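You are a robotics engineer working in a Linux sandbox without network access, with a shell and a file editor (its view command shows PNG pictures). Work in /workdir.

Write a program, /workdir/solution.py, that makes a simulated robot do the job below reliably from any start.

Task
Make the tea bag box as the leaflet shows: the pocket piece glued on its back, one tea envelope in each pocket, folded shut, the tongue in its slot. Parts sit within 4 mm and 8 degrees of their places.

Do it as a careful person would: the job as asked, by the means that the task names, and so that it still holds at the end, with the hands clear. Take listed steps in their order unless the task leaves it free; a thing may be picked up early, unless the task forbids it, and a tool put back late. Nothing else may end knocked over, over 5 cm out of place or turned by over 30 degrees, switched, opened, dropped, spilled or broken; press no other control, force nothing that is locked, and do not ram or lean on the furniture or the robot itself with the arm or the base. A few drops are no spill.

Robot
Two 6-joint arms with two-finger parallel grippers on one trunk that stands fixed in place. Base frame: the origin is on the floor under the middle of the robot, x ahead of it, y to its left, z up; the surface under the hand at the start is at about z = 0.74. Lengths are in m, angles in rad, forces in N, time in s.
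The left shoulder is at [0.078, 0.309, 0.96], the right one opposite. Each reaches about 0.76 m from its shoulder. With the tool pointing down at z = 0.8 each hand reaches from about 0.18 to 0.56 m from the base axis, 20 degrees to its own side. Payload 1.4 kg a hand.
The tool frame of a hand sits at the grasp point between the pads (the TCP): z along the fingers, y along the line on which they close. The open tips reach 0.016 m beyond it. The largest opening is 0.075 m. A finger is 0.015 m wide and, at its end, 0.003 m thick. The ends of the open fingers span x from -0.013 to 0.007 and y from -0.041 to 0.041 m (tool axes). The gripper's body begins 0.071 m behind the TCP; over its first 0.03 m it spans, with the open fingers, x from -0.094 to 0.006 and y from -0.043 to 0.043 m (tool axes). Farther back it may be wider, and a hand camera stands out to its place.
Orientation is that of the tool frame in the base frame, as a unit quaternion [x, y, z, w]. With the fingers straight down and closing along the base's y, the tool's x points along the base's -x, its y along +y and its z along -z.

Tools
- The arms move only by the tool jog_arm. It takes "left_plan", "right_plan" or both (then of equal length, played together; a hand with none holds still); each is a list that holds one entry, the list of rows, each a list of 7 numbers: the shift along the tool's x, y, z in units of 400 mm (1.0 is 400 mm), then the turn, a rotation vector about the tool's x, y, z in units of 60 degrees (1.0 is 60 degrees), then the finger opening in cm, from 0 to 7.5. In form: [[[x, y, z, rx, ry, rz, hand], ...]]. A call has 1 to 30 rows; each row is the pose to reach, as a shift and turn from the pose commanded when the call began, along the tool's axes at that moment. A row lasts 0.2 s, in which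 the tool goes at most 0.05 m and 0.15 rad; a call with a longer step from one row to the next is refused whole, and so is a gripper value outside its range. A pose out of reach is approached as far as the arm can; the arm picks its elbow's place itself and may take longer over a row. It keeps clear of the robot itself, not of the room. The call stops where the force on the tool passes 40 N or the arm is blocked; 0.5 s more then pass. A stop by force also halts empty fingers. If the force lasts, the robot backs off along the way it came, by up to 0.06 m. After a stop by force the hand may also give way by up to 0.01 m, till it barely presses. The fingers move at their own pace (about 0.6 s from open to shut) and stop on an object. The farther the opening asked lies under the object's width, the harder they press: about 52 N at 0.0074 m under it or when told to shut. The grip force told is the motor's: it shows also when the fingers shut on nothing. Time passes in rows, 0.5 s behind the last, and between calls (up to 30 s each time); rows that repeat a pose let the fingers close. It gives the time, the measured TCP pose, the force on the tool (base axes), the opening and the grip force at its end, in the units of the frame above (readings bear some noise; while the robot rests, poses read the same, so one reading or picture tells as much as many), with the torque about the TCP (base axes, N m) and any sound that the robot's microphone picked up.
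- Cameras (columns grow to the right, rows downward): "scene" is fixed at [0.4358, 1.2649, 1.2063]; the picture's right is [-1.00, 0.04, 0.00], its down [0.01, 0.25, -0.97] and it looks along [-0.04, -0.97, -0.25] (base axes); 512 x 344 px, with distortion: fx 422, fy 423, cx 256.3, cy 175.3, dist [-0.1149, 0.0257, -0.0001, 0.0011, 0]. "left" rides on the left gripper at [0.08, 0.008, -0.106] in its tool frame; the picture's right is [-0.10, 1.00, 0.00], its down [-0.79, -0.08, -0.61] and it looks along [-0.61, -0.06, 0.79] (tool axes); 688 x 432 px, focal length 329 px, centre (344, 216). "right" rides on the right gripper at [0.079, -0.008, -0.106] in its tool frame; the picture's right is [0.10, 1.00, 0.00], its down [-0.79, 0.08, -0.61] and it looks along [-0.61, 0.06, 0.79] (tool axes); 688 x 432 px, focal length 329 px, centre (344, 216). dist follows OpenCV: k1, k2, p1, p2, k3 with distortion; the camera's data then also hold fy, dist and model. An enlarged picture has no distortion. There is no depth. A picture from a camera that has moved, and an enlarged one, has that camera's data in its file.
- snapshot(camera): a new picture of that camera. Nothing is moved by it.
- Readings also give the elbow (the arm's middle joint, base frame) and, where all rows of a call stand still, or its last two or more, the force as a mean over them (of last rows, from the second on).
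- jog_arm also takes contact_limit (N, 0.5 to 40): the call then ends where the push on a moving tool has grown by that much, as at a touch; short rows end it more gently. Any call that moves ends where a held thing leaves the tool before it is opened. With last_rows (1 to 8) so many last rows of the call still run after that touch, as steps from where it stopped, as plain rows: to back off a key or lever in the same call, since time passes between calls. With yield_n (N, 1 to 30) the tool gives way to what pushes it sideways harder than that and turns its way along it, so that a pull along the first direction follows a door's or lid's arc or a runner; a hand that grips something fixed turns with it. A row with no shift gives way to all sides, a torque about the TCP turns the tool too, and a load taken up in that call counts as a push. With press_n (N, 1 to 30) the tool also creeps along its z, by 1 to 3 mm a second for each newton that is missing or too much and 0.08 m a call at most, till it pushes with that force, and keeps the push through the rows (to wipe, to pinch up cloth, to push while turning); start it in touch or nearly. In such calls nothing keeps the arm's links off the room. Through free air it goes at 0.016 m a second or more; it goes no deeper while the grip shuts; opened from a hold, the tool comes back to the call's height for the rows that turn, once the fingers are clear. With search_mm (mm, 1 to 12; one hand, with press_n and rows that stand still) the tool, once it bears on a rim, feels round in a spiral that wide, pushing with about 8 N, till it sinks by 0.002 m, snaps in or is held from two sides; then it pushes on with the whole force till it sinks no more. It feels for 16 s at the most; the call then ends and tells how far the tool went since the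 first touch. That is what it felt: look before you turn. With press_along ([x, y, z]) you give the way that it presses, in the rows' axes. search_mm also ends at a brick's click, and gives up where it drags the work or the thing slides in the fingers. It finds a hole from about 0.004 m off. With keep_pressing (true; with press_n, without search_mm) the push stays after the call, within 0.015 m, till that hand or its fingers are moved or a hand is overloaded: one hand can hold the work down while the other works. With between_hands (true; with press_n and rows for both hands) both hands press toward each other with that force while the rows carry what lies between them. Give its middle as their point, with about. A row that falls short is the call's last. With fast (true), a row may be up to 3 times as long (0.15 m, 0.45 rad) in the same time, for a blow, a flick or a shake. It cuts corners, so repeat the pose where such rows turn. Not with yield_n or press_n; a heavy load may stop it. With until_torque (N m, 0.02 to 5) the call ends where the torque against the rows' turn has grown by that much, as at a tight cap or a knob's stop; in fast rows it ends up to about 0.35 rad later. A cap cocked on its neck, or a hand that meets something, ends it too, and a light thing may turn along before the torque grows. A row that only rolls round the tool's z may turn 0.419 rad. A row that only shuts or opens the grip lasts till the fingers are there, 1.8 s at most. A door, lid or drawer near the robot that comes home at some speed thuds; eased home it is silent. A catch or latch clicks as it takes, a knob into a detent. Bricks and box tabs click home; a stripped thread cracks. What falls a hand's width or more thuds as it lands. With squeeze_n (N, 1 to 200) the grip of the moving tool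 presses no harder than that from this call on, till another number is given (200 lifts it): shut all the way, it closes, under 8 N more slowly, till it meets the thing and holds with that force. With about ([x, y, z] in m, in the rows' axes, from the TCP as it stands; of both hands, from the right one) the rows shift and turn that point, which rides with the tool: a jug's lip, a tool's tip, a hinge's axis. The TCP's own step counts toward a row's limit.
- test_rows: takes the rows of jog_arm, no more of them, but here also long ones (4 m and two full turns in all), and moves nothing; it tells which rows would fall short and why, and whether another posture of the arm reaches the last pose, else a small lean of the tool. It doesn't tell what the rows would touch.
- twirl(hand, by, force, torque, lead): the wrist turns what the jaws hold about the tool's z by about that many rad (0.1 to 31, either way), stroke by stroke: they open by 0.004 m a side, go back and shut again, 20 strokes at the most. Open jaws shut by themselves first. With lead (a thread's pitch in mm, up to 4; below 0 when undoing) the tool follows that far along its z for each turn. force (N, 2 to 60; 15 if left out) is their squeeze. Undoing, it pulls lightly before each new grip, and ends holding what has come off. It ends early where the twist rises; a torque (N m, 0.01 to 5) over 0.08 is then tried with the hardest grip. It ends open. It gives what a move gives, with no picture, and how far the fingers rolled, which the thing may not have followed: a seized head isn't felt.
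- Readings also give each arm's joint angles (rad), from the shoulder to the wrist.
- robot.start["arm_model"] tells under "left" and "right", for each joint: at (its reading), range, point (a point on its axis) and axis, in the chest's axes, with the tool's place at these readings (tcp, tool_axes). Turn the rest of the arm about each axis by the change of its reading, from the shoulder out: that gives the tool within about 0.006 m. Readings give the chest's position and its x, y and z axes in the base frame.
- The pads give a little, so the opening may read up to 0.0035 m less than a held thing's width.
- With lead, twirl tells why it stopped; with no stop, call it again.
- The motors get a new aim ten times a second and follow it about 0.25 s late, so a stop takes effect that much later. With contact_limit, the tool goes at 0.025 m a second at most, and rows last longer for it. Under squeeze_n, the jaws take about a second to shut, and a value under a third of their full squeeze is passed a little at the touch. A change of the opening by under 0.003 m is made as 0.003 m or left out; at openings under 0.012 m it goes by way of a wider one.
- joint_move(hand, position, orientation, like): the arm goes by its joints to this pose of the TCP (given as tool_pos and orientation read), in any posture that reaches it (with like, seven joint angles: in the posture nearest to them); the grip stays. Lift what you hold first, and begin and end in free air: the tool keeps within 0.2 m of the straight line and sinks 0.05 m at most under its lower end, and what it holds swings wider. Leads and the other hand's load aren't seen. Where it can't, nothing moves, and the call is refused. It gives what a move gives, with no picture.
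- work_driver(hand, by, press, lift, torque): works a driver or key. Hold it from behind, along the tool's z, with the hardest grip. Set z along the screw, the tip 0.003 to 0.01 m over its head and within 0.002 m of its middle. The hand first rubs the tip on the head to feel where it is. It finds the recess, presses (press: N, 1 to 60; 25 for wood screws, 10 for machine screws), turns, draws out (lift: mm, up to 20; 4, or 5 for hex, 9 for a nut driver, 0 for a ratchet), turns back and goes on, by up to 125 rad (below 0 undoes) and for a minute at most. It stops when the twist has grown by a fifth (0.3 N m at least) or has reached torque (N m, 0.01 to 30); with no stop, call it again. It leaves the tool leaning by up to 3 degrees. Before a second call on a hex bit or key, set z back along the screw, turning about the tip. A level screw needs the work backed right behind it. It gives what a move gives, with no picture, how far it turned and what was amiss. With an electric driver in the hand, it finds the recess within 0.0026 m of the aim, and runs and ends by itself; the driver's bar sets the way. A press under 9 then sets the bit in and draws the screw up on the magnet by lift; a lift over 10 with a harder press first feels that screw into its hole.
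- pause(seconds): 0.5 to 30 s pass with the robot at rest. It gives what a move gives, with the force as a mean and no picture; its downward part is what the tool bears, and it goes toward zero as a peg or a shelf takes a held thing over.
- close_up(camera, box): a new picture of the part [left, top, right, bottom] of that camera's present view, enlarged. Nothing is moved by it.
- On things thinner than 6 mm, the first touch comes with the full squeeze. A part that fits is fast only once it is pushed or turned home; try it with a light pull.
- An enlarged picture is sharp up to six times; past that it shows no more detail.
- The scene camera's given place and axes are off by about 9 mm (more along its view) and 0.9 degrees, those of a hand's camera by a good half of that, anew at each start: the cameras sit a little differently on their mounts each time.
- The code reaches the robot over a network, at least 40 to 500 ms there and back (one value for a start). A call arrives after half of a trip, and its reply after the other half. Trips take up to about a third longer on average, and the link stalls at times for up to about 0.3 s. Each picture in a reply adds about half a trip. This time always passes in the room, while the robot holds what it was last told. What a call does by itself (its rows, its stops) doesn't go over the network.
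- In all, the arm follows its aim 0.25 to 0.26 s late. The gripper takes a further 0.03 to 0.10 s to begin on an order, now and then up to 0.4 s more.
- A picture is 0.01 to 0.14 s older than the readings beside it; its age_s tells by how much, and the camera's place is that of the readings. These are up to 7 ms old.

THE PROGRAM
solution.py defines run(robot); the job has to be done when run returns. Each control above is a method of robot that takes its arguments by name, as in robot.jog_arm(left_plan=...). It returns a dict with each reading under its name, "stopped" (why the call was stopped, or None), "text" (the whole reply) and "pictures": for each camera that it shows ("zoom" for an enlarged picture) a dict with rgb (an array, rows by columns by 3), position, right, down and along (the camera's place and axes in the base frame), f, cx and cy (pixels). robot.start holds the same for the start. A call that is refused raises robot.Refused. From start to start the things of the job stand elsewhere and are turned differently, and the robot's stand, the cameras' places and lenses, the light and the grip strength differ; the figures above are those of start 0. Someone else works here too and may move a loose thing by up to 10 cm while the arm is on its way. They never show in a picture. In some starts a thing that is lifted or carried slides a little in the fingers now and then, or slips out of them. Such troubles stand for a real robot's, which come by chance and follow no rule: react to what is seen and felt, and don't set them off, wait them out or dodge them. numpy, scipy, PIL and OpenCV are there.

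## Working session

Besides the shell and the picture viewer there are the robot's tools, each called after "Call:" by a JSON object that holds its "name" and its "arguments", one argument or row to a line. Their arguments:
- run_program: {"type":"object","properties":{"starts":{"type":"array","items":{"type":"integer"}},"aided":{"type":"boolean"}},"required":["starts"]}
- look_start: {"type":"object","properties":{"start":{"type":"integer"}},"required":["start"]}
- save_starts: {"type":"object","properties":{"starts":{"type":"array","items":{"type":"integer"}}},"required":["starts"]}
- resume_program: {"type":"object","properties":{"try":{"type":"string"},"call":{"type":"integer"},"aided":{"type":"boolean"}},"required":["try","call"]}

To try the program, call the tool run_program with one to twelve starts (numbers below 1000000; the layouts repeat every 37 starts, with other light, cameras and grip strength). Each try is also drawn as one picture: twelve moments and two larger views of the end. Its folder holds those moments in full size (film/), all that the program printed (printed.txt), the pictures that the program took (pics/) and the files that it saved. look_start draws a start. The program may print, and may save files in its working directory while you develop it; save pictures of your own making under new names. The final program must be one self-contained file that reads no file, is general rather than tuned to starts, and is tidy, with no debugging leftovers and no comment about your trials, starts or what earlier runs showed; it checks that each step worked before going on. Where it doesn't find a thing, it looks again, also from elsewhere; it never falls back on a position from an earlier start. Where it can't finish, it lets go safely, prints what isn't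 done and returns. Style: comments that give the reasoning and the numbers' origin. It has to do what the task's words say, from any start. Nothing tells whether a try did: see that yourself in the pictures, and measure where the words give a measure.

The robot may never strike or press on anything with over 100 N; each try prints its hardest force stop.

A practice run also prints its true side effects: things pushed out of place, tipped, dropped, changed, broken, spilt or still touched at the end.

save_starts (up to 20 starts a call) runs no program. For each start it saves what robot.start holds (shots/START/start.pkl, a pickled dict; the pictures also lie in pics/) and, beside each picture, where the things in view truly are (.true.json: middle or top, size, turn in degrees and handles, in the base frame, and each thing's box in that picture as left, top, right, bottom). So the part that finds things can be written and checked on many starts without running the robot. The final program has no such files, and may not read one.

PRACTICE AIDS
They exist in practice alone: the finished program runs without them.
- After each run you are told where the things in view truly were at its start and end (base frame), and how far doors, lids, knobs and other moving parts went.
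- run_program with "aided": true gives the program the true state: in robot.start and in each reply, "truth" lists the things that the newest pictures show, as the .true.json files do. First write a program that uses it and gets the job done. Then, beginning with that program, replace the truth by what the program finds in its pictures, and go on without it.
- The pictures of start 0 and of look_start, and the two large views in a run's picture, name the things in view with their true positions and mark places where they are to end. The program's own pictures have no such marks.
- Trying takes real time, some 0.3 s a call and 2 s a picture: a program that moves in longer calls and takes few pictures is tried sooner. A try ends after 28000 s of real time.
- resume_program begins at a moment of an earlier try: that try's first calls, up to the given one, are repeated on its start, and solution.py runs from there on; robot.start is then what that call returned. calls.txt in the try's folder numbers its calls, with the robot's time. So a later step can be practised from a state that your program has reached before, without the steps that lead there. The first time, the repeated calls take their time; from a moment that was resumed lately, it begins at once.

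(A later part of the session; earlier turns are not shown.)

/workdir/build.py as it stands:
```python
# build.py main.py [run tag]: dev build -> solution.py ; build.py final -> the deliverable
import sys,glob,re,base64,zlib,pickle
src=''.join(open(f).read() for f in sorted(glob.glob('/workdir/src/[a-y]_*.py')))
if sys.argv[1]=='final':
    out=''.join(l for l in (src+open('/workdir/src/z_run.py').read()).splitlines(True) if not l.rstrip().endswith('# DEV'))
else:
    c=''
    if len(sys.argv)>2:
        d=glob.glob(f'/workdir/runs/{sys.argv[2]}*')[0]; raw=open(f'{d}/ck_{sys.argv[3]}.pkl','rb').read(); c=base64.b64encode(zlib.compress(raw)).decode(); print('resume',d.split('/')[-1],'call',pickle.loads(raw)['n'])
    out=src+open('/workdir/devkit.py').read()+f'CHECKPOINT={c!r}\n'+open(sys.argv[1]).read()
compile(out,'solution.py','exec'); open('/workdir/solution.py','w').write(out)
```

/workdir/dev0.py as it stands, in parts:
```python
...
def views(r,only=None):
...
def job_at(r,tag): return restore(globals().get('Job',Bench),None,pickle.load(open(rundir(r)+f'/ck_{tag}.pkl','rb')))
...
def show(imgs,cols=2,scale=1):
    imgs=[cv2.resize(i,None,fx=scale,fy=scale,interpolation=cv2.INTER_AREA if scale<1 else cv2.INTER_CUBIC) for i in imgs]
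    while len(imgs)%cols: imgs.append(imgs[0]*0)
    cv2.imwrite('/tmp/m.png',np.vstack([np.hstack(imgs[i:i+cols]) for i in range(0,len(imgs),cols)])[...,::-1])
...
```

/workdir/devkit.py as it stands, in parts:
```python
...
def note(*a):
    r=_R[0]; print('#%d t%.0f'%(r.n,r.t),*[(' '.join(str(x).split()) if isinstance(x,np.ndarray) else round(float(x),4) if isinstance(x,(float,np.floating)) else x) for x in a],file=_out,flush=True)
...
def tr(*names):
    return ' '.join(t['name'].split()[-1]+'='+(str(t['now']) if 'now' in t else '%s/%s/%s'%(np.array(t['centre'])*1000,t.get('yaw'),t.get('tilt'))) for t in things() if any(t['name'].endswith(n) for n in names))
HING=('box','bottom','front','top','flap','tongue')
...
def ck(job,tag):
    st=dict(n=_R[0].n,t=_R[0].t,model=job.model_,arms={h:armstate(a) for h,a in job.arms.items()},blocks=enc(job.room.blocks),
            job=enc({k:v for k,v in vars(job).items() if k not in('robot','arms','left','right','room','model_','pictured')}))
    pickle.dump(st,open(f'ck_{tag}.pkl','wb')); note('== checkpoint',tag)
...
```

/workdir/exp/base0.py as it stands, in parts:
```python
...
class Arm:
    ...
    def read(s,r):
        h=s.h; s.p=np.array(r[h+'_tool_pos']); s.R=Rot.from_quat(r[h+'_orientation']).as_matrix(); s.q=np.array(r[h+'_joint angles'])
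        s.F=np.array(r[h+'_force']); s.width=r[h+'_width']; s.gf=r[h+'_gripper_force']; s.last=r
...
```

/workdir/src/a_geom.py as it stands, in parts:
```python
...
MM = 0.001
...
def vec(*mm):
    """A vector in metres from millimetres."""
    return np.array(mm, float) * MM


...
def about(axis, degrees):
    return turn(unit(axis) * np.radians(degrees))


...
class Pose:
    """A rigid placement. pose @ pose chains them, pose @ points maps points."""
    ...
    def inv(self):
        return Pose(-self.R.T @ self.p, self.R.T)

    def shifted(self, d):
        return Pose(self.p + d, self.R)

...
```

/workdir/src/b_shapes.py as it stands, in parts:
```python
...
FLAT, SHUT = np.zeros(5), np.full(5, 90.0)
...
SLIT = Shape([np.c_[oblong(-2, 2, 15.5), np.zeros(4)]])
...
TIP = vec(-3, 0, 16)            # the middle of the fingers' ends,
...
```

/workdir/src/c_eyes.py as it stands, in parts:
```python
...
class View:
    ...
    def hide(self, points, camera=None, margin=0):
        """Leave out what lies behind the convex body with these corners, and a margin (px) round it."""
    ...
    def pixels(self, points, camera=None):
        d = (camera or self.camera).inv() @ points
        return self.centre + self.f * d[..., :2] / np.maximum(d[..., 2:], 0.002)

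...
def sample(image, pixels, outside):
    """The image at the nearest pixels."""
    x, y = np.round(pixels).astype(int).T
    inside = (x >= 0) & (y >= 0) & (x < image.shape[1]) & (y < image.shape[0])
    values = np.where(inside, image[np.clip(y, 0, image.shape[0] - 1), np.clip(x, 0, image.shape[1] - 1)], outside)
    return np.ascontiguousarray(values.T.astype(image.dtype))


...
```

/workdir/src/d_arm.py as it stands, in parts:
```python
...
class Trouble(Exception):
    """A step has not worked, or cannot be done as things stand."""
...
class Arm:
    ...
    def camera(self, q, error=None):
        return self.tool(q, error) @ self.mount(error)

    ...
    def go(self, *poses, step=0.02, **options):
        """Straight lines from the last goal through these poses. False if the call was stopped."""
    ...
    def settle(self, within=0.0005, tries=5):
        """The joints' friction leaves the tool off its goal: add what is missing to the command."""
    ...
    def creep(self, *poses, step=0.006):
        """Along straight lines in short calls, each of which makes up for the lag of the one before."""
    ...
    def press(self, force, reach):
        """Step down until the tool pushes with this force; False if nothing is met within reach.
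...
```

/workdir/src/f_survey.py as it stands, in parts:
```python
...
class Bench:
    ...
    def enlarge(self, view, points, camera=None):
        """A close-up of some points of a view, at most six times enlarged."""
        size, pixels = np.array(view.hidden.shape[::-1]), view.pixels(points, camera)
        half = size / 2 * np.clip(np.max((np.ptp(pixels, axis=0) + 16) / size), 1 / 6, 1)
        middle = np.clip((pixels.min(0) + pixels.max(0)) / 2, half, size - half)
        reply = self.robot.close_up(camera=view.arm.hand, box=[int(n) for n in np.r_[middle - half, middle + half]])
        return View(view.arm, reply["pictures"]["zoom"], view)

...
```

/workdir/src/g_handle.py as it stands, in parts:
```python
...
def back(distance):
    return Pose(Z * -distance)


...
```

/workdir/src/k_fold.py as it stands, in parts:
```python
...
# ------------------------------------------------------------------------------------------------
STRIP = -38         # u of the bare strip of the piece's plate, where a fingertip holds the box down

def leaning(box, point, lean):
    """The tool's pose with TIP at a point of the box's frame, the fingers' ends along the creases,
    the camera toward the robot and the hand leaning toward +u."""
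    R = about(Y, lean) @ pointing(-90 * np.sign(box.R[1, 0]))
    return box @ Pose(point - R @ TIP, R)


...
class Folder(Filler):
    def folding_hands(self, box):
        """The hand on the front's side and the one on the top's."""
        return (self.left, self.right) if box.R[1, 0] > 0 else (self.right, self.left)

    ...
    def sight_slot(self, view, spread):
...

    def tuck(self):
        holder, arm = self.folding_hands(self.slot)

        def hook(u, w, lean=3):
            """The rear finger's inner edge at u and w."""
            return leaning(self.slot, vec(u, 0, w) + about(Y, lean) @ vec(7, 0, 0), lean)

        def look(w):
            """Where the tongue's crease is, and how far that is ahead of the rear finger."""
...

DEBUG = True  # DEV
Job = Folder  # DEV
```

```bash
cd /workdir; ./o "" 190 | grep -v ' hover \| held ' | tail -120
```

```text
/workdir/runs/062_start0
#333 t434   dots [np.float64(1.0), np.float64(1.0)]
#353 t457   shut on piece 0.0677 8.0 [ 0.5 0.7 -0.5]
#358 t462   gauge [0.93 0.8 ] [0.08 0.02 0.19] [ 0.23 -0.17 0.03]
#370 t477   blank 1.0 [-0.07 0.86 -0.77]
#370 t477   line up 0 [ 0.83 0.82 -0.45 -0.43] [ 0.19 -1.05 8.75] [8.66 8.57 8.84 8.93]
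#379 t489   blank 1.0 [ 0.09 0. -0.15]
#379 t489   line up 3 [-0.18 -0.18 -0.22 -0.22] [-0.2 -1.16 7.78] [7.78 7.79 7.79 7.77]
#385 t496 PIECE OFFSET 0.84 cam [-89.85 -4.18 206.96] u -0.375 yaw 0.2387 [6.21 3.5 ]
#385 t496 box=[435.  30. 741.]/63.0/0 piece=[434.  30. 759.]/63.0/0
#385 t496 == checkpoint piece
#385 t496   box [('right', 2), ('right', 6)] ([341.4  62.  741.5] mm, [ 0.   0.  71.8] deg)
#402 t522   shut on box 0.0677 7.6 [-0.6 0. 1.9]
#409 t533   tipped box=[337.  51. 766.]/162.0/31 envelope=[ 318. -187.  782.]/-110.0/90 envelope=[ 402. -218.  782.]/-110.0/90 bottom=0.5 top=28.8 flap=1.8 front=0.1 tongue=-0.0 [ 1.7 2.7 -0
#419 t546   creases 0.9898 ([340.5  63.5 742.2] mm, [ 0.9 -0.2 72.4] deg) [-0.31 0.46 12.1 0. 0. ] box=[342.  59. 741.]/162.0/0 bottom=0.0 top=12.0 flap=1.3 tongue=0.6 front=-0.0
#420 t548 == checkpoint top
#436 t568   shut on green 0.0558 5.9 [ 0.2 -0.4 0.6]
#437 t569 envelope=[ 486. -249.  810.]/-110.0/90 envelope=[ 318. -187.  782.]/-110.0/90 envelope=[ 402. -218.  782.]/-110.0/90
#437 t569   lay ([433.   -8.1 742.5] mm, [  0.    0.  115.1] deg) 10
#466 t609   table at 737.3864 [-3.1 -0.7 6.4]
#469 t613   shut on green 0.0554 6.8 [1.9 0.5 4.8]
#487 t632 box=[342.  59. 741.]/162.0/0 envelope=[326.  17. 758.]/162.0/9 envelope=[ 318. -187.  782.]/-110.0/90 envelope=[ 402. -218.  782.]/-110.0/90
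#500 t646   depth 15.753 box=[342.  60. 741.]/162.0/0 envelope=[334.  38. 749.]/162.0/5 envelope=[ 318. -187.  782.]/-110.0/90 envelope=[ 402. -218.  782.]/-110.0/90
#500 t646   roof green 1.0 0.0
#504 t651   roof green 0.4 0.0
#504 t651 box=[342.  60. 741.]/162.0/0 envelope=[334.  38. 746.]/162.0/1 envelope=[ 318. -187.  782.]/-110.0/90 envelope=[ 402. -218.  782.]/-110.0/90
#504 t651 == checkpoint green
#520 t671   shut on yellow 0.0558 9.1 [-0.7 -0.8 -0.1]
#521 t673 envelope=[ 319. -186.  812.]/-110.0/90 envelope=[ 402. -218.  782.]/-110.0/90
#521 t673   lay ([433.   -5.2 742.5] mm, [  0.    0.  115.1] deg) 25
#553 t714   table at 737.1488 [-2.7 -2.2 4.7]
#556 t719   shut on yellow 0.0554 6.1 [2.6 0.2 1.8]
#573 t736 box=[342.  60. 741.]/162.0/0 envelope=[334.  38. 746.]/162.0/1 envelope=[329.  24. 766.]/162.0/9 envelope=[ 402. -218.  782.]/-110.0/90
#585 t749   depth 9.703 box=[342.  62. 741.]/162.0/0 envelope=[334.  40. 746.]/162.0/1 envelope=[336.  40. 758.]/162.0/4 envelope=[ 402. -218.  782.]/-110.0/90
#585 t749   roof yellow 0.6 0.0
#589 t754   roof yellow 0.0 0.0
#589 t754 box=[342.  62. 741.]/162.0/0 envelope=[334.  40. 746.]/162.0/1 envelope=[336.  39. 753.]/162.0/3 envelope=[ 402. -218.  782.]/-110.0/90
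#589 t754 == checkpoint yellow
#606 t775   shut on purple 0.0558 5.8 [ 0.2 -1.3 -0.2]
#607 t777 envelope=[336.  39. 753.]/162.0/3 envelope=[ 403. -217.  811.]/-110.0/90
#607 t777   lay ([433.   -3.4 742.5] mm, [  0.    0.  115.1] deg) 10
#632 t812   table at 737.3265 [ 0. -1. 5.1]
#635 t816   shut on purple 0.0554 7.1 [-1.5 -1.9 3. ]
#661 t842 box=[342.  62. 741.]/162.0/0 envelope=[334.  40. 746.]/162.0/1 envelope=[336.  39. 753.]/162.0/3 envelope=[331.  33. 775.]/162.0/9
#672 t853   depth 7.157 box=[342.  63. 741.]/162.0/0 envelope=[334.  41. 746.]/162.0/1 envelope=[336.  40. 753.]/161.0/3 envelope=[334.  44. 766.]/162.0/4
#672 t853   roof purple 1.0 0.0
#677 t859   roof purple 1.0 0.0
#677 t859 box=[342.  63. 741.]/162.0/0 envelope=[334.  41. 746.]/162.0/1 envelope=[336.  41. 753.]/161.0/3 envelope=[334.  44. 761.]/162.0/7
#677 t859 == checkpoint purple
#677 t859   fold places 26
#677 t859   box [('left', 5)] ([334.9  65.2 741.5] mm, [ 0.  0. 99.] deg)
#692 t882   shut on box 0.0673 10.3 [-0.2 0.2 2.3]
#699 t893   tipped box=[331.  85. 779.]/-170.0/57 envelope=[329.  93. 774.]/-170.0/57 envelope=[331. 101. 779.]/-170.0/57 envelope=[326. 108. 784.]/-170.0/57 bottom=56.7 top=11.8 front=1.0 f
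#705 t904 == checkpoint seat
#709 t912   creases 0.955 ([337.6  66.2 742.9] mm, [ 0.3 -0.1 98.8] deg) [25.46 1. 9.78 3.34 -1.33] box=[337.  62. 741.]/-171.0/0 flap=1.3 tongue=0.6 top=11.6 bottom=26.2 front=0.8
#731 t934   holding right [ 2.14 0.25 -3.44] [ 0.5 -1.6 6.6]
#735 t938   creases 0.9013 ([335.5  68.3 741. ] mm, [ 0.2 -0.1 99.1] deg) [25.66 1.52 10.2 4.2 -1.25] box=[337.  63. 741.]/-171.0/0 top=11.6 flap=1.2 tongue=0.6 bottom=26.2 front=0.8
#741 t944 [13.66 1.52] 70.0 box=[336.  63. 741.]/-171.0/0 top=11.6 front=0.8 flap=1.2 tongue=0.6 bottom=26.2 [-0.2 0. 0.2]
#744 t947 [22.16 2.52] 70.0 box=[336.  64. 741.]/-171.0/0 top=11.6 front=0.8 flap=1.2 tongue=0.6 bottom=26.2 [ 0.6 1. -0.2]
#747 t949 [30.66 3.52] 70.0 box=[336.  64. 741.]/-171.0/0 top=11.6 front=1.2 flap=1.2 tongue=0.6 bottom=32.0 [ 0.2 0.5 -1. ]
#750 t952 [40.55 4.26] 70.0 box=[336.  64. 741.]/-171.0/0 top=11.6 front=3.3 flap=1.2 tongue=0.6 bottom=40.4 [ 0.3 0.2 -0.2]
#753 t955 [50.44 5.01] 70.0 box=[336.  64. 741.]/-171.0/0 top=11.6 front=5.5 flap=1.2 tongue=0.5 bottom=49.6 [ 1. 1.9 -0.3]
#756 t957 [60.33 5.76] 70.0 box=[336.  64. 741.]/-171.0/0 top=11.6 front=7.0 flap=1.2 tongue=0.5 bottom=59.5 [ 1.7 0.7 -1.6]
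#759 t960 [70.22 6.51] 70.0 box=[336.  64. 741.]/-171.0/0 top=11.6 front=7.0 flap=1.2 tongue=0.5 bottom=69.7 [ 0.6 1. -1.5]
#762 t962 [80.11 7.25] 70.0 box=[336.  64. 741.]/-171.0/0 top=11.6 front=6.9 flap=1.2 tongue=0.5 bottom=80.4 [ 0.8 0.6 -1.3]
#765 t965 [90. 8.] 70.0 box=[336.  64. 741.]/-171.0/0 top=11.6 front=6.8 flap=1.2 tongue=0.5 bottom=90.8 [-1.5 1. 0.9]
#767 t966 [90. 8.8] 60.4 box=[336.  64. 741.]/-171.0/0 top=11.6 front=6.4 flap=1.2 tongue=0.5 bottom=91.0 [-0.6 0.2 1.6]
#769 t968 [90. 9.6] 50.8 box=[336.  64. 741.]/-171.0/0 front=8.4 top=11.6 flap=1.2 tongue=0.5 bottom=91.5 [-1.9 0.5 0.6]
#771 t969 [90. 10.4] 41.2 box=[336.  64. 741.]/-171.0/0 front=8.8 top=11.6 flap=1.2 bottom=91.5 tongue=0.5 [-0.9 0.9 1.8]
#773 t970 [90. 11.2] 31.6 box=[336.  64. 741.]/-171.0/0 front=9.5 top=11.6 flap=1.2 bottom=91.5 tongue=0.5 [0. 0.3 0.8]
#775 t972 [90. 12.] 22.0 box=[336.  64. 741.]/-171.0/0 front=8.3 top=11.6 bottom=91.5 flap=1.2 tongue=0.5 [-0.8 0.5 0.6]
#777 t973 [90. 21.2] 21.6 box=[336.  64. 741.]/-171.0/0 front=13.6 top=11.6 bottom=91.5 flap=1.2 tongue=0.5 [-0.9 1.7 0.3]
#779 t974 [90. 30.4] 21.2 box=[336.  64. 741.]/-171.0/0 top=11.6 front=26.8 bottom=91.5 flap=1.2 tongue=0.5 [-0.5 1.9 0.4]
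#781 t975 [90. 39.6] 20.8 box=[336.  64. 741.]/-171.0/0 top=11.6 front=34.8 bottom=91.5 flap=1.2 tongue=0.5 [-1.1 0.4 1.3]
#783 t976 [90. 48.8] 20.4 box=[336.  64. 741.]/-171.0/0 top=11.6 front=45.9 bottom=91.5 flap=1.2 tongue=0.5 [-1.9 1.1 2.4]
#785 t978 [90. 58.] 20.0 box=[336.  64. 741.]/-171.0/0 top=11.6 front=53.6 bottom=91.5 flap=1.2 tongue=0.5 [-1.2 0.6 1.5]
#787 t979 [90. 64.67] 20.0 box=[336.  64. 741.]/-171.0/0 top=11.6 front=62.8 bottom=91.5 flap=1.2 tongue=0.5 [-0.2 0.8 2.2]
#789 t980 [90. 71.33] 20.0 box=[336.  64. 741.]/-171.0/0 top=11.6 front=71.8 bottom=91.5 flap=1.2 tongue=0.5 [-1.3 -0.2 1.1]
#791 t981 [90. 78.] 20.0 box=[336.  64. 741.]/-171.0/0 top=11.6 bottom=91.5 front=76.3 flap=1.2 tongue=0.5 [0.2 0.4 2.3]
#800 t990   holding left [-3.57 0.79 -1.6 ] [-1.5 4.5 8.1]
#803 t993   creases 0.925 ([338.4  67.1 741.3] mm, [ 0.1 -0.2 98.6] deg) [90.91 89.82 11.12 2.51 -1.89] box=[336.  63. 741.]/-171.0/0 bottom=91.5 front=89.2 flap=1.2 tongue=0.5 top=11.6
#803 t993 == checkpoint front
#806 t998   creases 0.8895 ([338.1  66.9 739.9] mm, [-0.2 -0.3 98.6] deg) [88.85 91.78 11.36 2.16 -0.17] box=[337.  63. 741.]/-171.0/0 bottom=91.5 front=89.3 tongue=0.5 flap=1.2 top=11.6
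#815 t1006   creases 0.8889 ([338.6  67.4 740.4] mm, [-0.3 -0.3 98.5] deg) [88.81 91.92 11.02 2.43 0.69] box=[337.  63. 741.]/-171.0/0 tongue=0.5 bottom=91.5 front=89.3 flap=1.2 top=11.6
#820 t1011 forked box=[336.  62. 741.]/-171.0/0 tongue=19.7 flap=3.8 bottom=91.5 front=89.2 top=12.8 [ 0.8 -0.6 -0.6]
#828 t1019 rolled box=[337.  62. 741.]/-171.0/0 tongue=95.6 flap=3.3 bottom=91.5 front=89.2 top=10.5 [-2.7 -3.8 1.1]
#843 t1032 0.3636 box=[337.  62. 741.]/-171.0/0 tongue=67.8 flap=-0.0 bottom=91.5 front=89.3 top=0.0 [-1.8 -0.9 5.3]
#865 t1052 wiped box=[337.  62. 741.]/-171.0/0 flap=-0.1 tongue=162.4 bottom=91.5 front=89.2 top=0.0 [-1.7 -2.4 1.7]
#879 t1066 pinched box=[336.  62. 741.]/-171.0/0 tongue=92.0 flap=-0.4 bottom=91.5 front=89.2 top=4.0 [-0.9 -0.9 -0.1]
#885 t1072 raised box=[337.  62. 741.]/-171.0/0 tongue=74.6 flap=6.3 bottom=91.5 front=89.2 top=29.9 [-2.6 -4.1 0.7]
#888 t1076 bent box=[337.  62. 741.]/-171.0/0 bottom=91.5 front=89.3 tongue=76.6 flap=0.7 top=9.8 [ 2.6 1.6 -0.4]
#888 t1076 == checkpoint bent
#893 t1081   slot [0.93 0.97] [-1.82 3.04 1.66] -0.1453
#901 t1089   front at [-12.12 -0.03 -1.02] [-0.8 -1.3 4.6]
#906 t1095   creases 0.9409 ([339.3  65.  740.2] mm, [-0.3 -0.3 98.4] deg) [88.23 92.35 9.93 0.61 88. ] box=[337.  62. 741.]/-171.0/0 bottom=91.5 front=89.3 tongue=76.6 flap=0.7 top=9.8
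#916 t1105 [14.93 1.61] 21.5 box=[337.  62. 741.]/-171.0/0 tongue=76.6 flap=0.7 bottom=91.5 front=89.3 top=11.6 [ 0.2 -1.5 -1.5]
#918 t1106 [22.47 3.31] 21.5 box=[337.  62. 741.]/-171.0/0 tongue=76.6 flap=1.9 bottom=91.5 front=89.3 top=19.0 [ 2.9 -0.4 -1.4]
#920 t1108 [30. 5.] 21.5 box=[337.  62. 741.]/-171.0/0 tongue=76.6 flap=4.8 bottom=91.5 front=89.3 top=26.9 [ 0.1 -0.4 -1.3]
#922 t1109 [38.57 5.14] 21.5 box=[337.  62. 741.]/-171.0/0 tongue=76.6 flap=6.2 bottom=91.5 front=89.3 top=36.5 [0.3 0. 0.1]
#924 t1111 [47.14 5.29] 21.5 box=[337.  62. 741.]/-171.0/0 tongue=76.6 flap=6.1 bottom=91.5 front=89.3 top=44.8 [-1.2 -1.4 -0.9]
#926 t1112 [55.71 5.43] 21.5 box=[337.  62. 741.]/-171.0/0 tongue=76.6 flap=5.8 bottom=91.5 front=89.3 top=53.6 [ 0.9 -0.2 -2.4]
#928 t1113 [64.29 5.57] 21.5 box=[337.  62. 741.]/-171.0/0 tongue=76.6 flap=5.7 bottom=91.5 front=89.3 top=63.1 [-1.2 -0.2 0.1]
#930 t1115 [72.86 5.71] 21.5 box=[337.  62. 741.]/-171.0/0 tongue=76.6 flap=5.5 bottom=91.5 front=89.3 top=71.5 [ 0.5 0.3 -2. ]
#932 t1116 [81.43 5.86] 21.5 box=[337.  62. 741.]/-171.0/0 tongue=76.6 flap=5.4 bottom=91.5 front=89.3 top=80.2 [-0.5 -0.5 0.1]
#934 t1118 [90. 6.] 21.5 box=[337.  62. 741.]/-171.0/0 tongue=76.6 flap=5.3 bottom=91.5 front=89.3 top=89.3 [-1.9 -1.2 0.4]
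#936 t1119 [93. 15.] 21.5 box=[337.  62. 741.]/-171.0/0 tongue=76.6 flap=15.7 bottom=91.5 front=89.3 top=91.4 [-2.5 -3.1 1.9]
#938 t1120 [92.8 24. ] 21.5 box=[337.  62. 741.]/-171.0/0 tongue=76.6 flap=25.5 bottom=91.5 front=89.3 top=91.4 [-2.1 -2.2 1.6]
#940 t1121 [92.6 33. ] 21.5 box=[337.  62. 741.]/-171.0/0 flap=33.6 tongue=76.6 bottom=91.5 front=89.3 top=91.4 [-1.2 -0.9 1.7]
#942 t1122 [92.4 42. ] 21.5 box=[337.  62. 741.]/-171.0/0 flap=43.4 tongue=76.6 bottom=91.4 front=89.3 top=91.4 [-1.9 -2.4 1.3]
#944 t1124 [92.2 51. ] 21.5 box=[337.  62. 741.]/-171.0/0 flap=53.4 tongue=76.6 bottom=91.4 front=89.3 top=91.4 [-2.6 -1.8 1. ]
#946 t1125 [92. 60.] 21.5 box=[337.  62. 741.]/-171.0/0 flap=60.8 tongue=76.6 bottom=91.4 front=89.3 top=91.4 [-1.6 -2. 1.6]
#946 t1125 == checkpoint over
#946 t1125 end cpu 14.7709
```

```bash
cd /workdir
cat > m2.py <<'E'
def main(job):
    job.tuck(); ck(job,'tuck')
    holder,arm=job.folding_hands(job.slot)
    def st(tag): job.robot.snapshot(camera=arm.hand); note(tag,tr(*HING),arm.force,holder.force)
    arm.press(12,0.006); st('pressed')
    arm.go(arm.goal.shifted(Z*.03),step=.004); st('lifted'); job.robot.pause(seconds=3); st('later')
    holder.go(holder.goal@back(.06),step=.005); st('free'); job.robot.pause(seconds=10); st('later')
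E
python3 build.py m2.py 062_start0 over
```

```text
resume 062_start0 call 946
```

Call:
{"name": "resume_program", "arguments": {
  "try": "062_start0",
  "call": 946,
  "aided": true
}}

```text
start 0: the program ran to its end; ended at 1213 s after 84 calls; force stops 0; side effects: none; picture: runs/063_start0/film.png
truly, at the start (base frame, m): tea bag box middle [0.435, 0.03, 0.741], turned 63.0 degrees; pleated pocket piece middle [0.379, 0.334, 0.792], turned -93.0 degrees; tea envelope middle [0.486, -0.25, 0.782], turned -110.0 degrees; tea envelope middle [0.318, -0.187, 0.782], turned -110.0 degrees; tea envelope middle [0.402, -0.218, 0.782], turned -110.0 degrees; sachet board middle [0.402, -0.218, 0.753], turned -110.0 degrees; tea bag box bottom middle [0.493, 0.001, 0.741], turned to 0.0 degrees (shut 90.0, open 0.0); tea bag box top middle [0.376, 0.06, 0.741], turned to 0.0 degrees (shut 90.0, open 0.0); craft glue middle [0.521, 0.326, 0.814], turned -93.0 degrees; glue board middle [0.436, 0.331, 0.765], turned -93.0 degrees; tea bag box front middle [0.549, -0.028, 0.741], turned to 0.0 degrees (shut 90.0, open 0.0); tea bag box flap middle [0.345, 0.075, 0.741], turned to 0.0 degrees (shut 90.0, open 0.0); tea bag box tongue middle [0.327, 0.084, 0.741], turned to 0.0 degrees (shut 90.0, open 0.0); tea towel middle [0.576, 0.567, 0.761], its own corners [[0.457, 0.638, 0.747], [0.457, 0.482, 0.759], [0.693, 0.496, 0.747], [0.693, 0.637, 0.747]], 32% lying open; linen tray middle [0.575, 0.565, 0.76], turned -90.0 degrees; leaflet middle [0.764, -0.067, 0.873], turned -110.0 degrees
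truly, at the end (base frame, m): tea bag box middle [0.335, 0.063, 0.741], turned -171.0 degrees; pleated pocket piece middle [0.335, 0.063, 0.759], turned -171.0 degrees; tea envelope middle [0.332, 0.072, 0.763], turned -171.0 degrees; tea bag box tongue middle [0.337, 0.049, 0.78], turned to 4.4 degrees (shut 90.0, open 0.0); tea bag box flap middle [0.34, 0.03, 0.78], turned to 93.7 degrees (shut 90.0, open 0.0); tea bag box front middle [0.334, 0.064, 0.778], turned to 89.3 degrees (shut 90.0, open 0.0); tea bag box top middle [0.342, 0.017, 0.761], turned to 86.8 degrees (shut 90.0, open 0.0); tea bag box bottom middle [0.328, 0.108, 0.76], turned to 91.5 degrees (shut 90.0, open 0.0); glue board middle [0.436, 0.331, 0.765], turned -93.0 degrees; craft glue middle [0.521, 0.326, 0.814], turned -94.0 degrees; sachet board middle [0.402, -0.218, 0.753], turned -110.0 degrees; leaflet middle [0.764, -0.067, 0.873], turned -110.0 degrees
truly, parts that move: tea bag box bottom turns from 90 (shut) to 0 (open) degrees: 0 at the start, 0 to 91.5 on the way, 91.5 at the end; tea bag box top turns from 90 (shut) to 0 (open) degrees: 0 at the start, 0 to 91.4 on the way, 86.8 at the end; tea bag box front turns from 90 (shut) to 0 (open) degrees: 0 at the start, 0 to 89.3 on the way, 89.3 at the end; tea bag box flap turns from 90 (shut) to 0 (open) degrees: 0 at the start, -0.6 to 93.8 on the way, 93.7 at the end; tea bag box tongue turns from 90 (shut) to 0 (open) degrees: 0 at the start, 0 to 76.6 on the way, 4.4 at the end
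```

```bash
cd /workdir; ./o "" 220 | grep -v ' hover \| held \|  slot ' | tail -70
```

```text
/workdir/runs/063_start0
#965 t1142   crease 0.8229 -3.4027 10.0202 [-6.42 -0.88 7.87] box=[337.  62. 741.]/-171.0/0 tongue=76.6 flap=77.2 front=89.3 bottom=91.5 top=85.9 [0.1 0.9 2.1]
#970 t1147 aim -1.8 8.5
#972 t1148   crease 0.8218 -1.6906 10.5162 [-5.21 -0.23 8.29] box=[337.  62. 741.]/-171.0/0 tongue=76.6 flap=75.2 front=89.3 bottom=91.5 top=88.6 [-1.5 -2.4 0.4]
#978 t1154 aim -1.5 7
#980 t1155   crease 0.7921 -2.8691 10.5056 [-6.37 -0.29 6.21] box=[336.  62. 741.]/-171.0/0 tongue=63.7 flap=83.0 front=89.3 bottom=91.4 top=86.1 [2.1 2.1 1.5]
#981 t1156 aim -1.5 7
#983 t1158   crease 0.8384 -0.8041 10.4621 [-4.27 -0.29 7.05] box=[336.  62. 741.]/-171.0/0 tongue=72.2 flap=77.8 front=89.3 bottom=91.5 top=89.0 [-1.1 -1.1 1.3]
#989 t1163 aim -1.5 7
#991 t1164   crease 0.78 -2.3641 10.7131 [-6.08 -0.21 5.63] box=[336.  62. 741.]/-171.0/0 tongue=50.0 flap=84.7 front=89.3 bottom=91.5 top=86.5 [2.6 1.3 1.6]
#997 t1170 aim -1 5
#1000 t1173   crease 0.7917 -1.0193 9.8503 [-3.87 0.51 3.5 ] box=[336.  61. 741.]/-172.0/0 tongue=18.8 flap=89.9 front=89.3 bottom=91.5 top=87.6 [-0.6 -1.3 0.9]
#1004 t1177 aim -0.5 3.5
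#1006 t1178   crease 0.8351 -0.6416 9.7797 [-3.42 0.11 3.3 ] box=[336.  61. 741.]/-172.0/0 tongue=21.1 flap=89.3 front=89.3 bottom=91.5 top=87.7 [1.9 1.3 1.2]
#1007 t1179 aim 0 2
#1009 t1180   crease 0.8229 -0.6755 10.007 [-3.68 -0.01 2.75] box=[336.  61. 741.]/-172.0/0 tongue=14.4 flap=91.1 front=89.3 bottom=91.5 top=87.2 [-0.2 1. 2.1]
#1010 t1182    !! ['heard: click']
#1010 t1182 aim 0 0.5
#1012 t1183   crease 0.8438 -0.9341 10.0592 [-3.99 0.21 2. ] box=[336.  61. 741.]/-172.0/0 tongue=4.5 flap=93.8 front=89.3 bottom=91.5 top=86.8 [0.5 0.5 4.4]
#1013 t1184 aim 0 -1
#1015 t1185   crease 0.8438 -0.7389 10.0509 [-3.79 -0.58 1.42] box=[336.  61. 741.]/-172.0/0 tongue=4.5 flap=93.8 front=89.3 bottom=91.5 top=86.8 [2.8 2.3 9.3]
#1016 t1187 aim 0 -2.5
#1019 t1189   crease 0.8021 -0.5524 9.9225 [-3.47 -0.88 0.63] box=[336.  61. 741.]/-172.0/0 tongue=4.5 flap=93.8 front=89.3 bottom=91.5 top=86.8 [ 0.3 -1.8 10.7]
#1019 t1189 == checkpoint tuck
#1022 t1191 pressed box=[335.  61. 741.]/-172.0/0 tongue=4.4 flap=93.8 front=89.3 bottom=91.5 top=86.9 [ 2.9 1.4 15.8] [-1.5 4.5 8.1]
#1024 t1194 lifted box=[335.  61. 741.]/-172.0/0 bottom=91.5 front=89.3 tongue=4.4 flap=93.7 top=86.8 [ 0.3 -0.3 -0.2] [-1.5 4.5 8.1]
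#1026 t1198 later box=[335.  61. 741.]/-172.0/0 bottom=91.5 front=89.3 tongue=4.4 flap=93.7 top=86.8 [ 0.3 -0.3 -0.2] [-1.5 4.5 8.1]
#1028 t1202 free box=[335.  63. 741.]/-171.0/0 tongue=4.4 flap=93.7 front=89.3 top=86.8 bottom=91.5 [ 0.3 -0.3 -0.2] [-0.3 0.3 -1.4]
#1030 t1213 later box=[335.  63. 741.]/-171.0/0 tongue=4.4 flap=93.7 front=89.3 top=86.8 bottom=91.5 [ 0.3 -0.3 -0.2] [-0.3 0.3 -1.4]
#1030 t1213 end cpu 2.0402
```

```bash
cd /workdir; cat > t33.py <<'E'
exec(open('dev0.py').read())
V=views('063_start0'); print(list(V))
job=job_at('063_start0','tuck'); ims=[]
for n in (965,972,980,991,1000,1019):
    v=V[n]; c=v.pixels(job.slot.p).astype(int); ims.append(v.rgb[max(c[1]-60,0):c[1]+60,c[0]-80:c[0]+80])
show(ims,3,3)
E
python3 t33.py
```

```text
[965, 972, 980, 983, 991, 1000, 1006, 1009, 1012, 1015, 1019]
```

View /tmp/m.png

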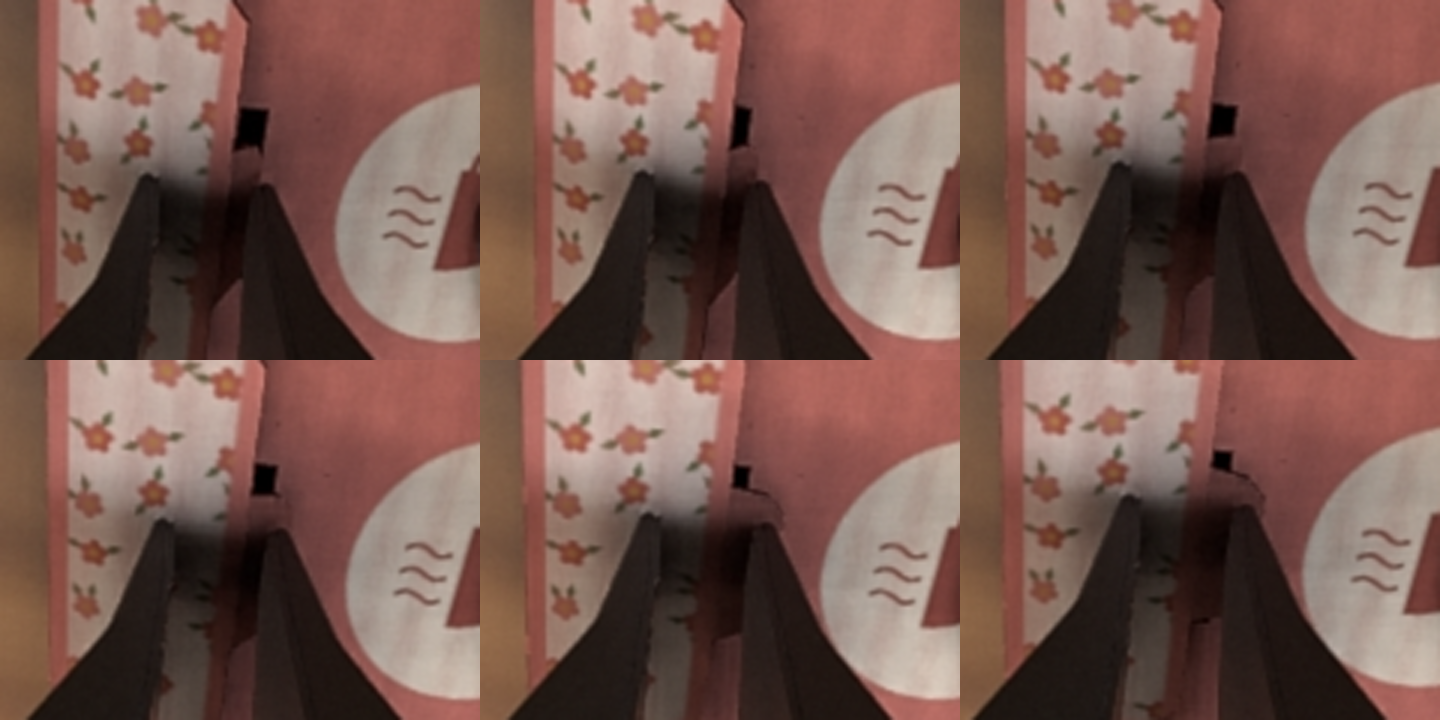

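```bash
cd /workdir
python3 - <<'E'
p='src/k_fold.py'; s=open(p).read()
i=s.index('    def tuck(self):'); j=s.index('DEBUG = True')
s=s[:i]+'''    def slot_gap(self, arm):
        """How much of the slot's width (mm) shows black ahead of the tongue."""
        view = self.look(arm)
        bare = copy.copy(view)
        bare.hidden = view.hidden.copy()
        bare.hide(self.slot @ (np.array([(u, v, w) for u in (-9, 7) for v in (-14, 14) for w in (1, 4)]) * MM))
        self.sight_slot(bare, (0.003, 0.003, 0.0002, 1e-4, 1e-4, 0.01))
        far, across = -np.sign((self.slot.inv() @ view.camera.p)[1]), np.arange(-3, 5, 0.1)
        grid = self.slot @ (np.array([[(u, far * v, 0) for u in across] for v in np.arange(3, 16, 0.5)]) * MM)
        zoom = self.enlarge(view, grid.reshape(-1, 3))
        red = sample(cv2.GaussianBlur(zoom.rgb[..., 0].astype(np.float32), (0, 0), 1.5), zoom.pixels(grid), 255)
        black, profile = np.percentile(red, 1), red[:10].mean(0)
        note("   profile", black, np.round(profile[::4]))  # DEV
        return 0.1 * np.sum(profile < black + 0.3 * (np.median(profile[across > 3]) - black))

    def tuck(self):
        """With the fingers 14 mm apart, the rear one presses the flap down and the front one, hooked over the
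        tongue, holds it back. The tongue leaves 2.7 mm of the slot's width free: what shows of that tells
        where its tip is."""
        holder, arm = self.folding_hands(self.slot)

        def hook(u, w, lean=3):
            """The rear finger's inner edge at u and w."""
            return leaning(self.slot, vec(u, 0, w) + about(Y, lean) @ vec(7, 0, 0), lean) @ ASIDE

        def step(u, w):
            arm.creep(hook(u, w), step=0.004)
            arm.settle(0.0007, 2)
            gap = self.slot_gap(arm)
            at = (self.slot.inv() @ arm.pose @ TIP - about(Y, 3) @ vec(7, 0, 0)) / MM
            note("  tuck", u, w, at, "gap", gap, tr(*HING), arm.force)  # DEV
            return at[0], at[2], gap

        arm.opening = 1.4
        arm.creep(hook(-11, 11, -26), hook(-10, 9.5, -12), hook(-10, 9, 0), step=0.004)
        u = -14
        for _ in range(15):
            at, w, gap = step(u, 9)
            if 1 < gap < 3:
                at, w, gap = step(at + gap - 2, 5.5)
                if 0.3 < gap < 3 and w < 6.5:
                    break
                arm.creep(hook(at, 9))
            u = at + (gap - 2 if gap > 0.3 else -2.2)
        else:
            raise Trouble("the tongue does not find its slot")
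        for w in (4, 2.5, 1.5):
            at, _, gap = step(at + gap - 1, w)


'''+s[j:]
s=s.replace('''STRIP = -38 ''','''ASIDE = Pose(vec(11, 0, 0))         # the fingers keep to the near half of the tongue, so that the far half is seen
STRIP = -38 ''')
open(p,'w').write(s)
E
python3 build.py m2.py 062_start0 over
```

```text
resume 062_start0 call 946
```

Call:
{"name": "resume_program", "arguments": {
  "try": "062_start0",
  "call": 946,
  "aided": true
}}

```text
start 0: the program ran to its end; ended at 1217 s after 110 calls; force stops 0; side effects: cozy front is still touched; cozy flap is still touched; picture: runs/064_start0/film.png
truly, at the start (base frame, m): tea bag box middle [0.435, 0.03, 0.741], turned 63.0 degrees; pleated pocket piece middle [0.379, 0.334, 0.792], turned -93.0 degrees; tea envelope middle [0.486, -0.25, 0.782], turned -110.0 degrees; tea envelope middle [0.318, -0.187, 0.782], turned -110.0 degrees; tea envelope middle [0.402, -0.218, 0.782], turned -110.0 degrees; sachet board middle [0.402, -0.218, 0.753], turned -110.0 degrees; tea bag box bottom middle [0.493, 0.001, 0.741], turned to 0.0 degrees (shut 90.0, open 0.0); tea bag box top middle [0.376, 0.06, 0.741], turned to 0.0 degrees (shut 90.0, open 0.0); craft glue middle [0.521, 0.326, 0.814], turned -93.0 degrees; glue board middle [0.436, 0.331, 0.765], turned -93.0 degrees; tea bag box front middle [0.549, -0.028, 0.741], turned to 0.0 degrees (shut 90.0, open 0.0); tea bag box flap middle [0.345, 0.075, 0.741], turned to 0.0 degrees (shut 90.0, open 0.0); tea bag box tongue middle [0.327, 0.084, 0.741], turned to 0.0 degrees (shut 90.0, open 0.0); tea towel middle [0.576, 0.567, 0.761], its own corners [[0.457, 0.638, 0.747], [0.457, 0.482, 0.759],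 [0.693, 0.496, 0.747], [0.693, 0.637, 0.747]], 32% lying open; linen tray middle [0.575, 0.565, 0.76], turned -90.0 degrees; leaflet middle [0.764, -0.067, 0.873], turned -110.0 degrees
truly, at the end (base frame, m): tea bag box middle [0.336, 0.061, 0.741], turned -171.0 degrees; pleated pocket piece middle [0.337, 0.061, 0.759], turned -171.0 degrees; tea envelope middle [0.333, 0.07, 0.763], turned -171.0 degrees; tea bag box tongue middle [0.34, 0.035, 0.788], turned to 90.8 degrees (shut 90.0, open 0.0); tea bag box flap middle [0.343, 0.019, 0.786], turned to 79.3 degrees (shut 90.0, open 0.0); tea bag box bottom middle [0.329, 0.106, 0.76], turned to 91.5 degrees (shut 90.0, open 0.0); tea bag box front middle [0.336, 0.062, 0.778], turned to 89.3 degrees (shut 90.0, open 0.0); tea bag box top middle [0.344, 0.011, 0.76], turned to 75.6 degrees (shut 90.0, open 0.0); sachet board middle [0.402, -0.218, 0.753], turned -110.0 degrees; glue board middle [0.436, 0.331, 0.765], turned -93.0 degrees; craft glue middle [0.521, 0.326, 0.814], turned -94.0 degrees; leaflet middle [0.764, -0.067, 0.873], turned -110.0 degrees
truly, parts that move: tea bag box bottom turns from 90 (shut) to 0 (open) degrees: 0 at the start, 0 to 91.5 on the way, 91.5 at the end; tea bag box top turns from 90 (shut) to 0 (open) degrees: 0 at the start, 0 to 91.4 on the way, 75.6 at the end; tea bag box front turns from 90 (shut) to 0 (open) degrees: 0 at the start, 0 to 89.3 on the way, 89.3 at the end; tea bag box flap turns from 90 (shut) to 0 (open) degrees: 0 at the start, 0 to 89.6 on the way, 79.3 at the end; tea bag box tongue turns from 90 (shut) to 0 (open) degrees: 0 at the start, 0 to 93.4 on the way, 90.8 at the end
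```

```bash
cd /workdir; ./o "" 200 | grep -v ' hover \| held \|  slot ' | tail -70
```

```text
/workdir/runs/064_start0
#968 t1145    profile 30.3238 [42. 40. 35. 31. 31. 33. 35. 38. 40. 42. 44. 48. 63. 76. 55. 40. 39. 39. 38. 37.]
#968 t1145   tuck -14 9 [-13.18 9.9 9.21] gap 0.9 box=[337.  62. 741.]/-171.0/0 tongue=76.6 flap=74.5 bottom=91.5 front=89.3 top=86.6 [-1.5 -2.2 0.5]
#974 t1150    profile 31.4005 [33. 36. 39. 42. 44. 45. 50. 67. 72. 50. 43. 42. 41. 39. 38. 38. 38. 39. 39. 39.]
#974 t1150   tuck -14.281 9 [-15.82 11.99 9.26] gap 0.1 box=[336.  62. 741.]/-171.0/0 tongue=76.6 flap=77.7 bottom=91.5 front=89.3 top=84.2 [-0.7 -1.6 0. ]
#980 t1154    profile 26.6905 [44. 49. 66. 72. 50. 44. 43. 41. 39. 39. 39. 39. 39. 40. 40. 38. 35. 32. 29. 28.]
#980 t1154   tuck -18.0245 9 [-17.33 12.63 9.13] gap 0.0 box=[336.  62. 741.]/-171.0/0 tongue=76.6 flap=79.8 bottom=91.5 front=89.3 top=81.7 [-0.1 -0.1 0. ]
#987 t1160    profile 29.709 [45. 43. 41. 41. 41. 42. 43. 43. 42. 39. 36. 33. 32. 32. 33. 34. 33. 33. 33. 33.]
#987 t1160   tuck -19.5321 9 [-20.2 11.55 9.18] gap 0.0 box=[336.  62. 741.]/-171.0/0 tongue=81.2 flap=79.6 bottom=91.5 front=89.3 top=78.5 [0.1 0.3 0.6]
#993 t1165    profile 28.1691 [41. 40. 37. 34. 32. 30. 31. 32. 33. 33. 32. 32. 32. 32. 32. 32. 32. 32. 31. 31.]
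#993 t1165   tuck -22.3999 9 [-22.75 11.21 8.83] gap 0.0 box=[337.  62. 741.]/-171.0/0 tongue=81.6 flap=83.4 bottom=91.5 front=89.3 top=74.8 [-0.2 0.1 -0.4]
#998 t1169    profile 29.0154 [ 33. 33. 34. 33. 34. 34. 33. 33. 33. 33. 33. 32. 32. 33. 35. 43. 59. 76. 90. 107.]
#998 t1169   tuck -24.9457 9 [-25.03 10.51 8.97] gap 6.1 box=[337.  62. 741.]/-171.0/0 tongue=87.1 flap=82.9 bottom=91.5 front=89.3 top=72.2 [2.5 2.1 0.2]
#1005 t1175    profile 32.091 [45. 45. 43. 40. 37. 36. 36. 37. 37. 37. 37. 37. 37. 36. 36. 36. 36. 36. 36. 38.]
#1005 t1175   tuck -20.9283 9 [-21.63 8.27 8.55] gap 0.0 box=[336.  62. 741.]/-171.0/0 tongue=88.7 flap=82.8 bottom=91.5 front=89.3 top=76.0 [ 1.1 1.3 -0.2]
#1011 t1180    profile 31.9166 [41. 38. 35. 35. 35. 36. 37. 36. 36. 36. 36. 36. 36. 36. 36. 36. 36. 37. 41. 56.]
#1011 t1180   tuck -23.8282 9 [-23.74 10.85 11.22] gap 0.0 box=[336.  62. 741.]/-171.0/0 tongue=89.6 flap=74.0 bottom=91.5 front=89.3 top=75.4 [-2. -2.8 0.1]
#1017 t1184    profile 30.5431 [33. 33. 33. 34. 34. 34. 34. 34. 34. 34. 34. 34. 33. 33. 33. 33. 33. 34. 36. 49.]
#1017 t1184   tuck -25.9412 9 [-24.94 13.14 8.74] gap 0.0 box=[336.  62. 741.]/-171.0/0 tongue=89.6 flap=83.7 bottom=91.5 front=89.3 top=72.3 [0.9 2.2 1. ]
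#1023 t1189    profile 34.2782 [ 38. 38. 38. 38. 38. 38. 38. 37. 37. 37. 38. 40. 38. 46. 91. 106. 121. 130. 145. 156.]
#1023 t1189   tuck -27.1394 9 [-27.35 11.32 7.87] gap 5.4 box=[336.  62. 741.]/-171.0/0 tongue=90.8 flap=87.1 bottom=91.5 front=89.3 top=67.8 [1.2 2.2 1.6]
#1030 t1195    profile 26.8688 [ 31. 32. 32. 32. 32. 31. 31. 31. 31. 31. 31. 31. 32. 36. 48. 66. 82. 95. 112. 126.]
#1030 t1195   tuck -23.9473 9 [-24.57 8.73 9.56] gap 5.7 box=[336.  62. 741.]/-171.0/0 tongue=90.8 flap=79.8 bottom=91.5 front=89.3 top=72.4 [-2.2 -2.2 1. ]
#1037 t1201    profile 25.2351 [37. 36. 37. 37. 38. 37. 34. 32. 29. 28. 28. 29. 30. 29. 29. 29. 29. 29. 29. 29.]
#1037 t1201   tuck -20.8682 9 [-21.15 10.52 9.07] gap 0.0 box=[336.  61. 741.]/-171.0/0 tongue=90.8 flap=78.5 bottom=91.5 front=89.3 top=77.6 [-0.8 -1.5 0.4]
#1043 t1206    profile 27.6286 [41. 40. 38. 35. 32. 30. 30. 31. 31. 31. 31. 31. 31. 32. 31. 31. 31. 31. 31. 30.]
#1043 t1206   tuck -23.3503 9 [-23.13 12.3 8.5 ] gap 0.0 box=[336.  61. 741.]/-171.0/0 tongue=90.8 flap=81.5 bottom=91.5 front=89.3 top=75.4 [-0.4 -0.8 -0.9]
#1049 t1211    profile 31.3599 [ 35. 36. 35. 35. 36. 35. 35. 35. 35. 35. 35. 35. 34. 34. 35. 39. 56. 72. 86. 101.]
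#1049 t1211   tuck -25.3329 9 [-26.27 12.44 9.24] gap 6.2 box=[336.  61. 741.]/-171.0/0 tongue=93.4 flap=79.9 bottom=91.5 front=89.3 top=72.2 [2.5 2. 0. ]
#1056 t1217    profile 27.7806 [40. 39. 37. 34. 32. 31. 31. 32. 33. 33. 33. 32. 32. 32. 32. 32. 32. 32. 32. 35.]
#1056 t1217   tuck -22.0679 9 [-21.78 8.16 8.92] gap 0.0 box=[336.  61. 741.]/-171.0/0 tongue=90.8 flap=79.3 bottom=91.5 front=89.3 top=75.6 [-0.9 -2.4 0.6]
#1056 t1217 CRASH Traceback (most recent call last):
  File "solution.py", line 2015, in run
  File "solution.py", line 2047, in main
  File "solution.py", line 1945, in tuck
<run_path>.Trouble: the tongue does not find its slot

#1056 t1217 end cpu 2.409
```

```bash
cd /workdir; cat > t33.py <<'E'
exec(open('dev0.py').read())
V=views('064_start0'); print(list(V))
job=job_at('062_start0','over'); ims=[]
for n in (967,968,973,974,979,980):
    v=V[n]; im=v.rgb.copy()
    for p in v.pixels(job.slot@SLIT.points): cv2.circle(im,tuple(p.astype(int)),2,(0,255,255),-1)
    ims.append(im)
show(ims,2,.8)
E
python3 t33.py; grep ' slot ' runs/064_start0/out.txt | head -5
```

```text
[967, 968, 973, 974, 979, 980, 986, 987, 992, 993, 997, 998, 1004, 1005, 1010, 1011, 1016, 1017, 1022, 1023, 1029, 1030, 1036, 1037, 1042, 1043, 1048, 1049, 1055, 1056]
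#967 t1145   slot [0.08 0.92] [-0.42 0.9 0.04] -0.008
#973 t1150   slot [0. 0.96] [ 0.54 -0.45 0.04] 0.0199
#979 t1154   slot [0. 0.92] [-1.31 -1.6 0.05] -0.0092
#986 t1160   slot [0. 0.91] [ 0.18 -0.09 0.06] 0.0222
#992 t1165   slot [0.12 0.87] [-0.26 -0.37 0.07] -0.1612
```

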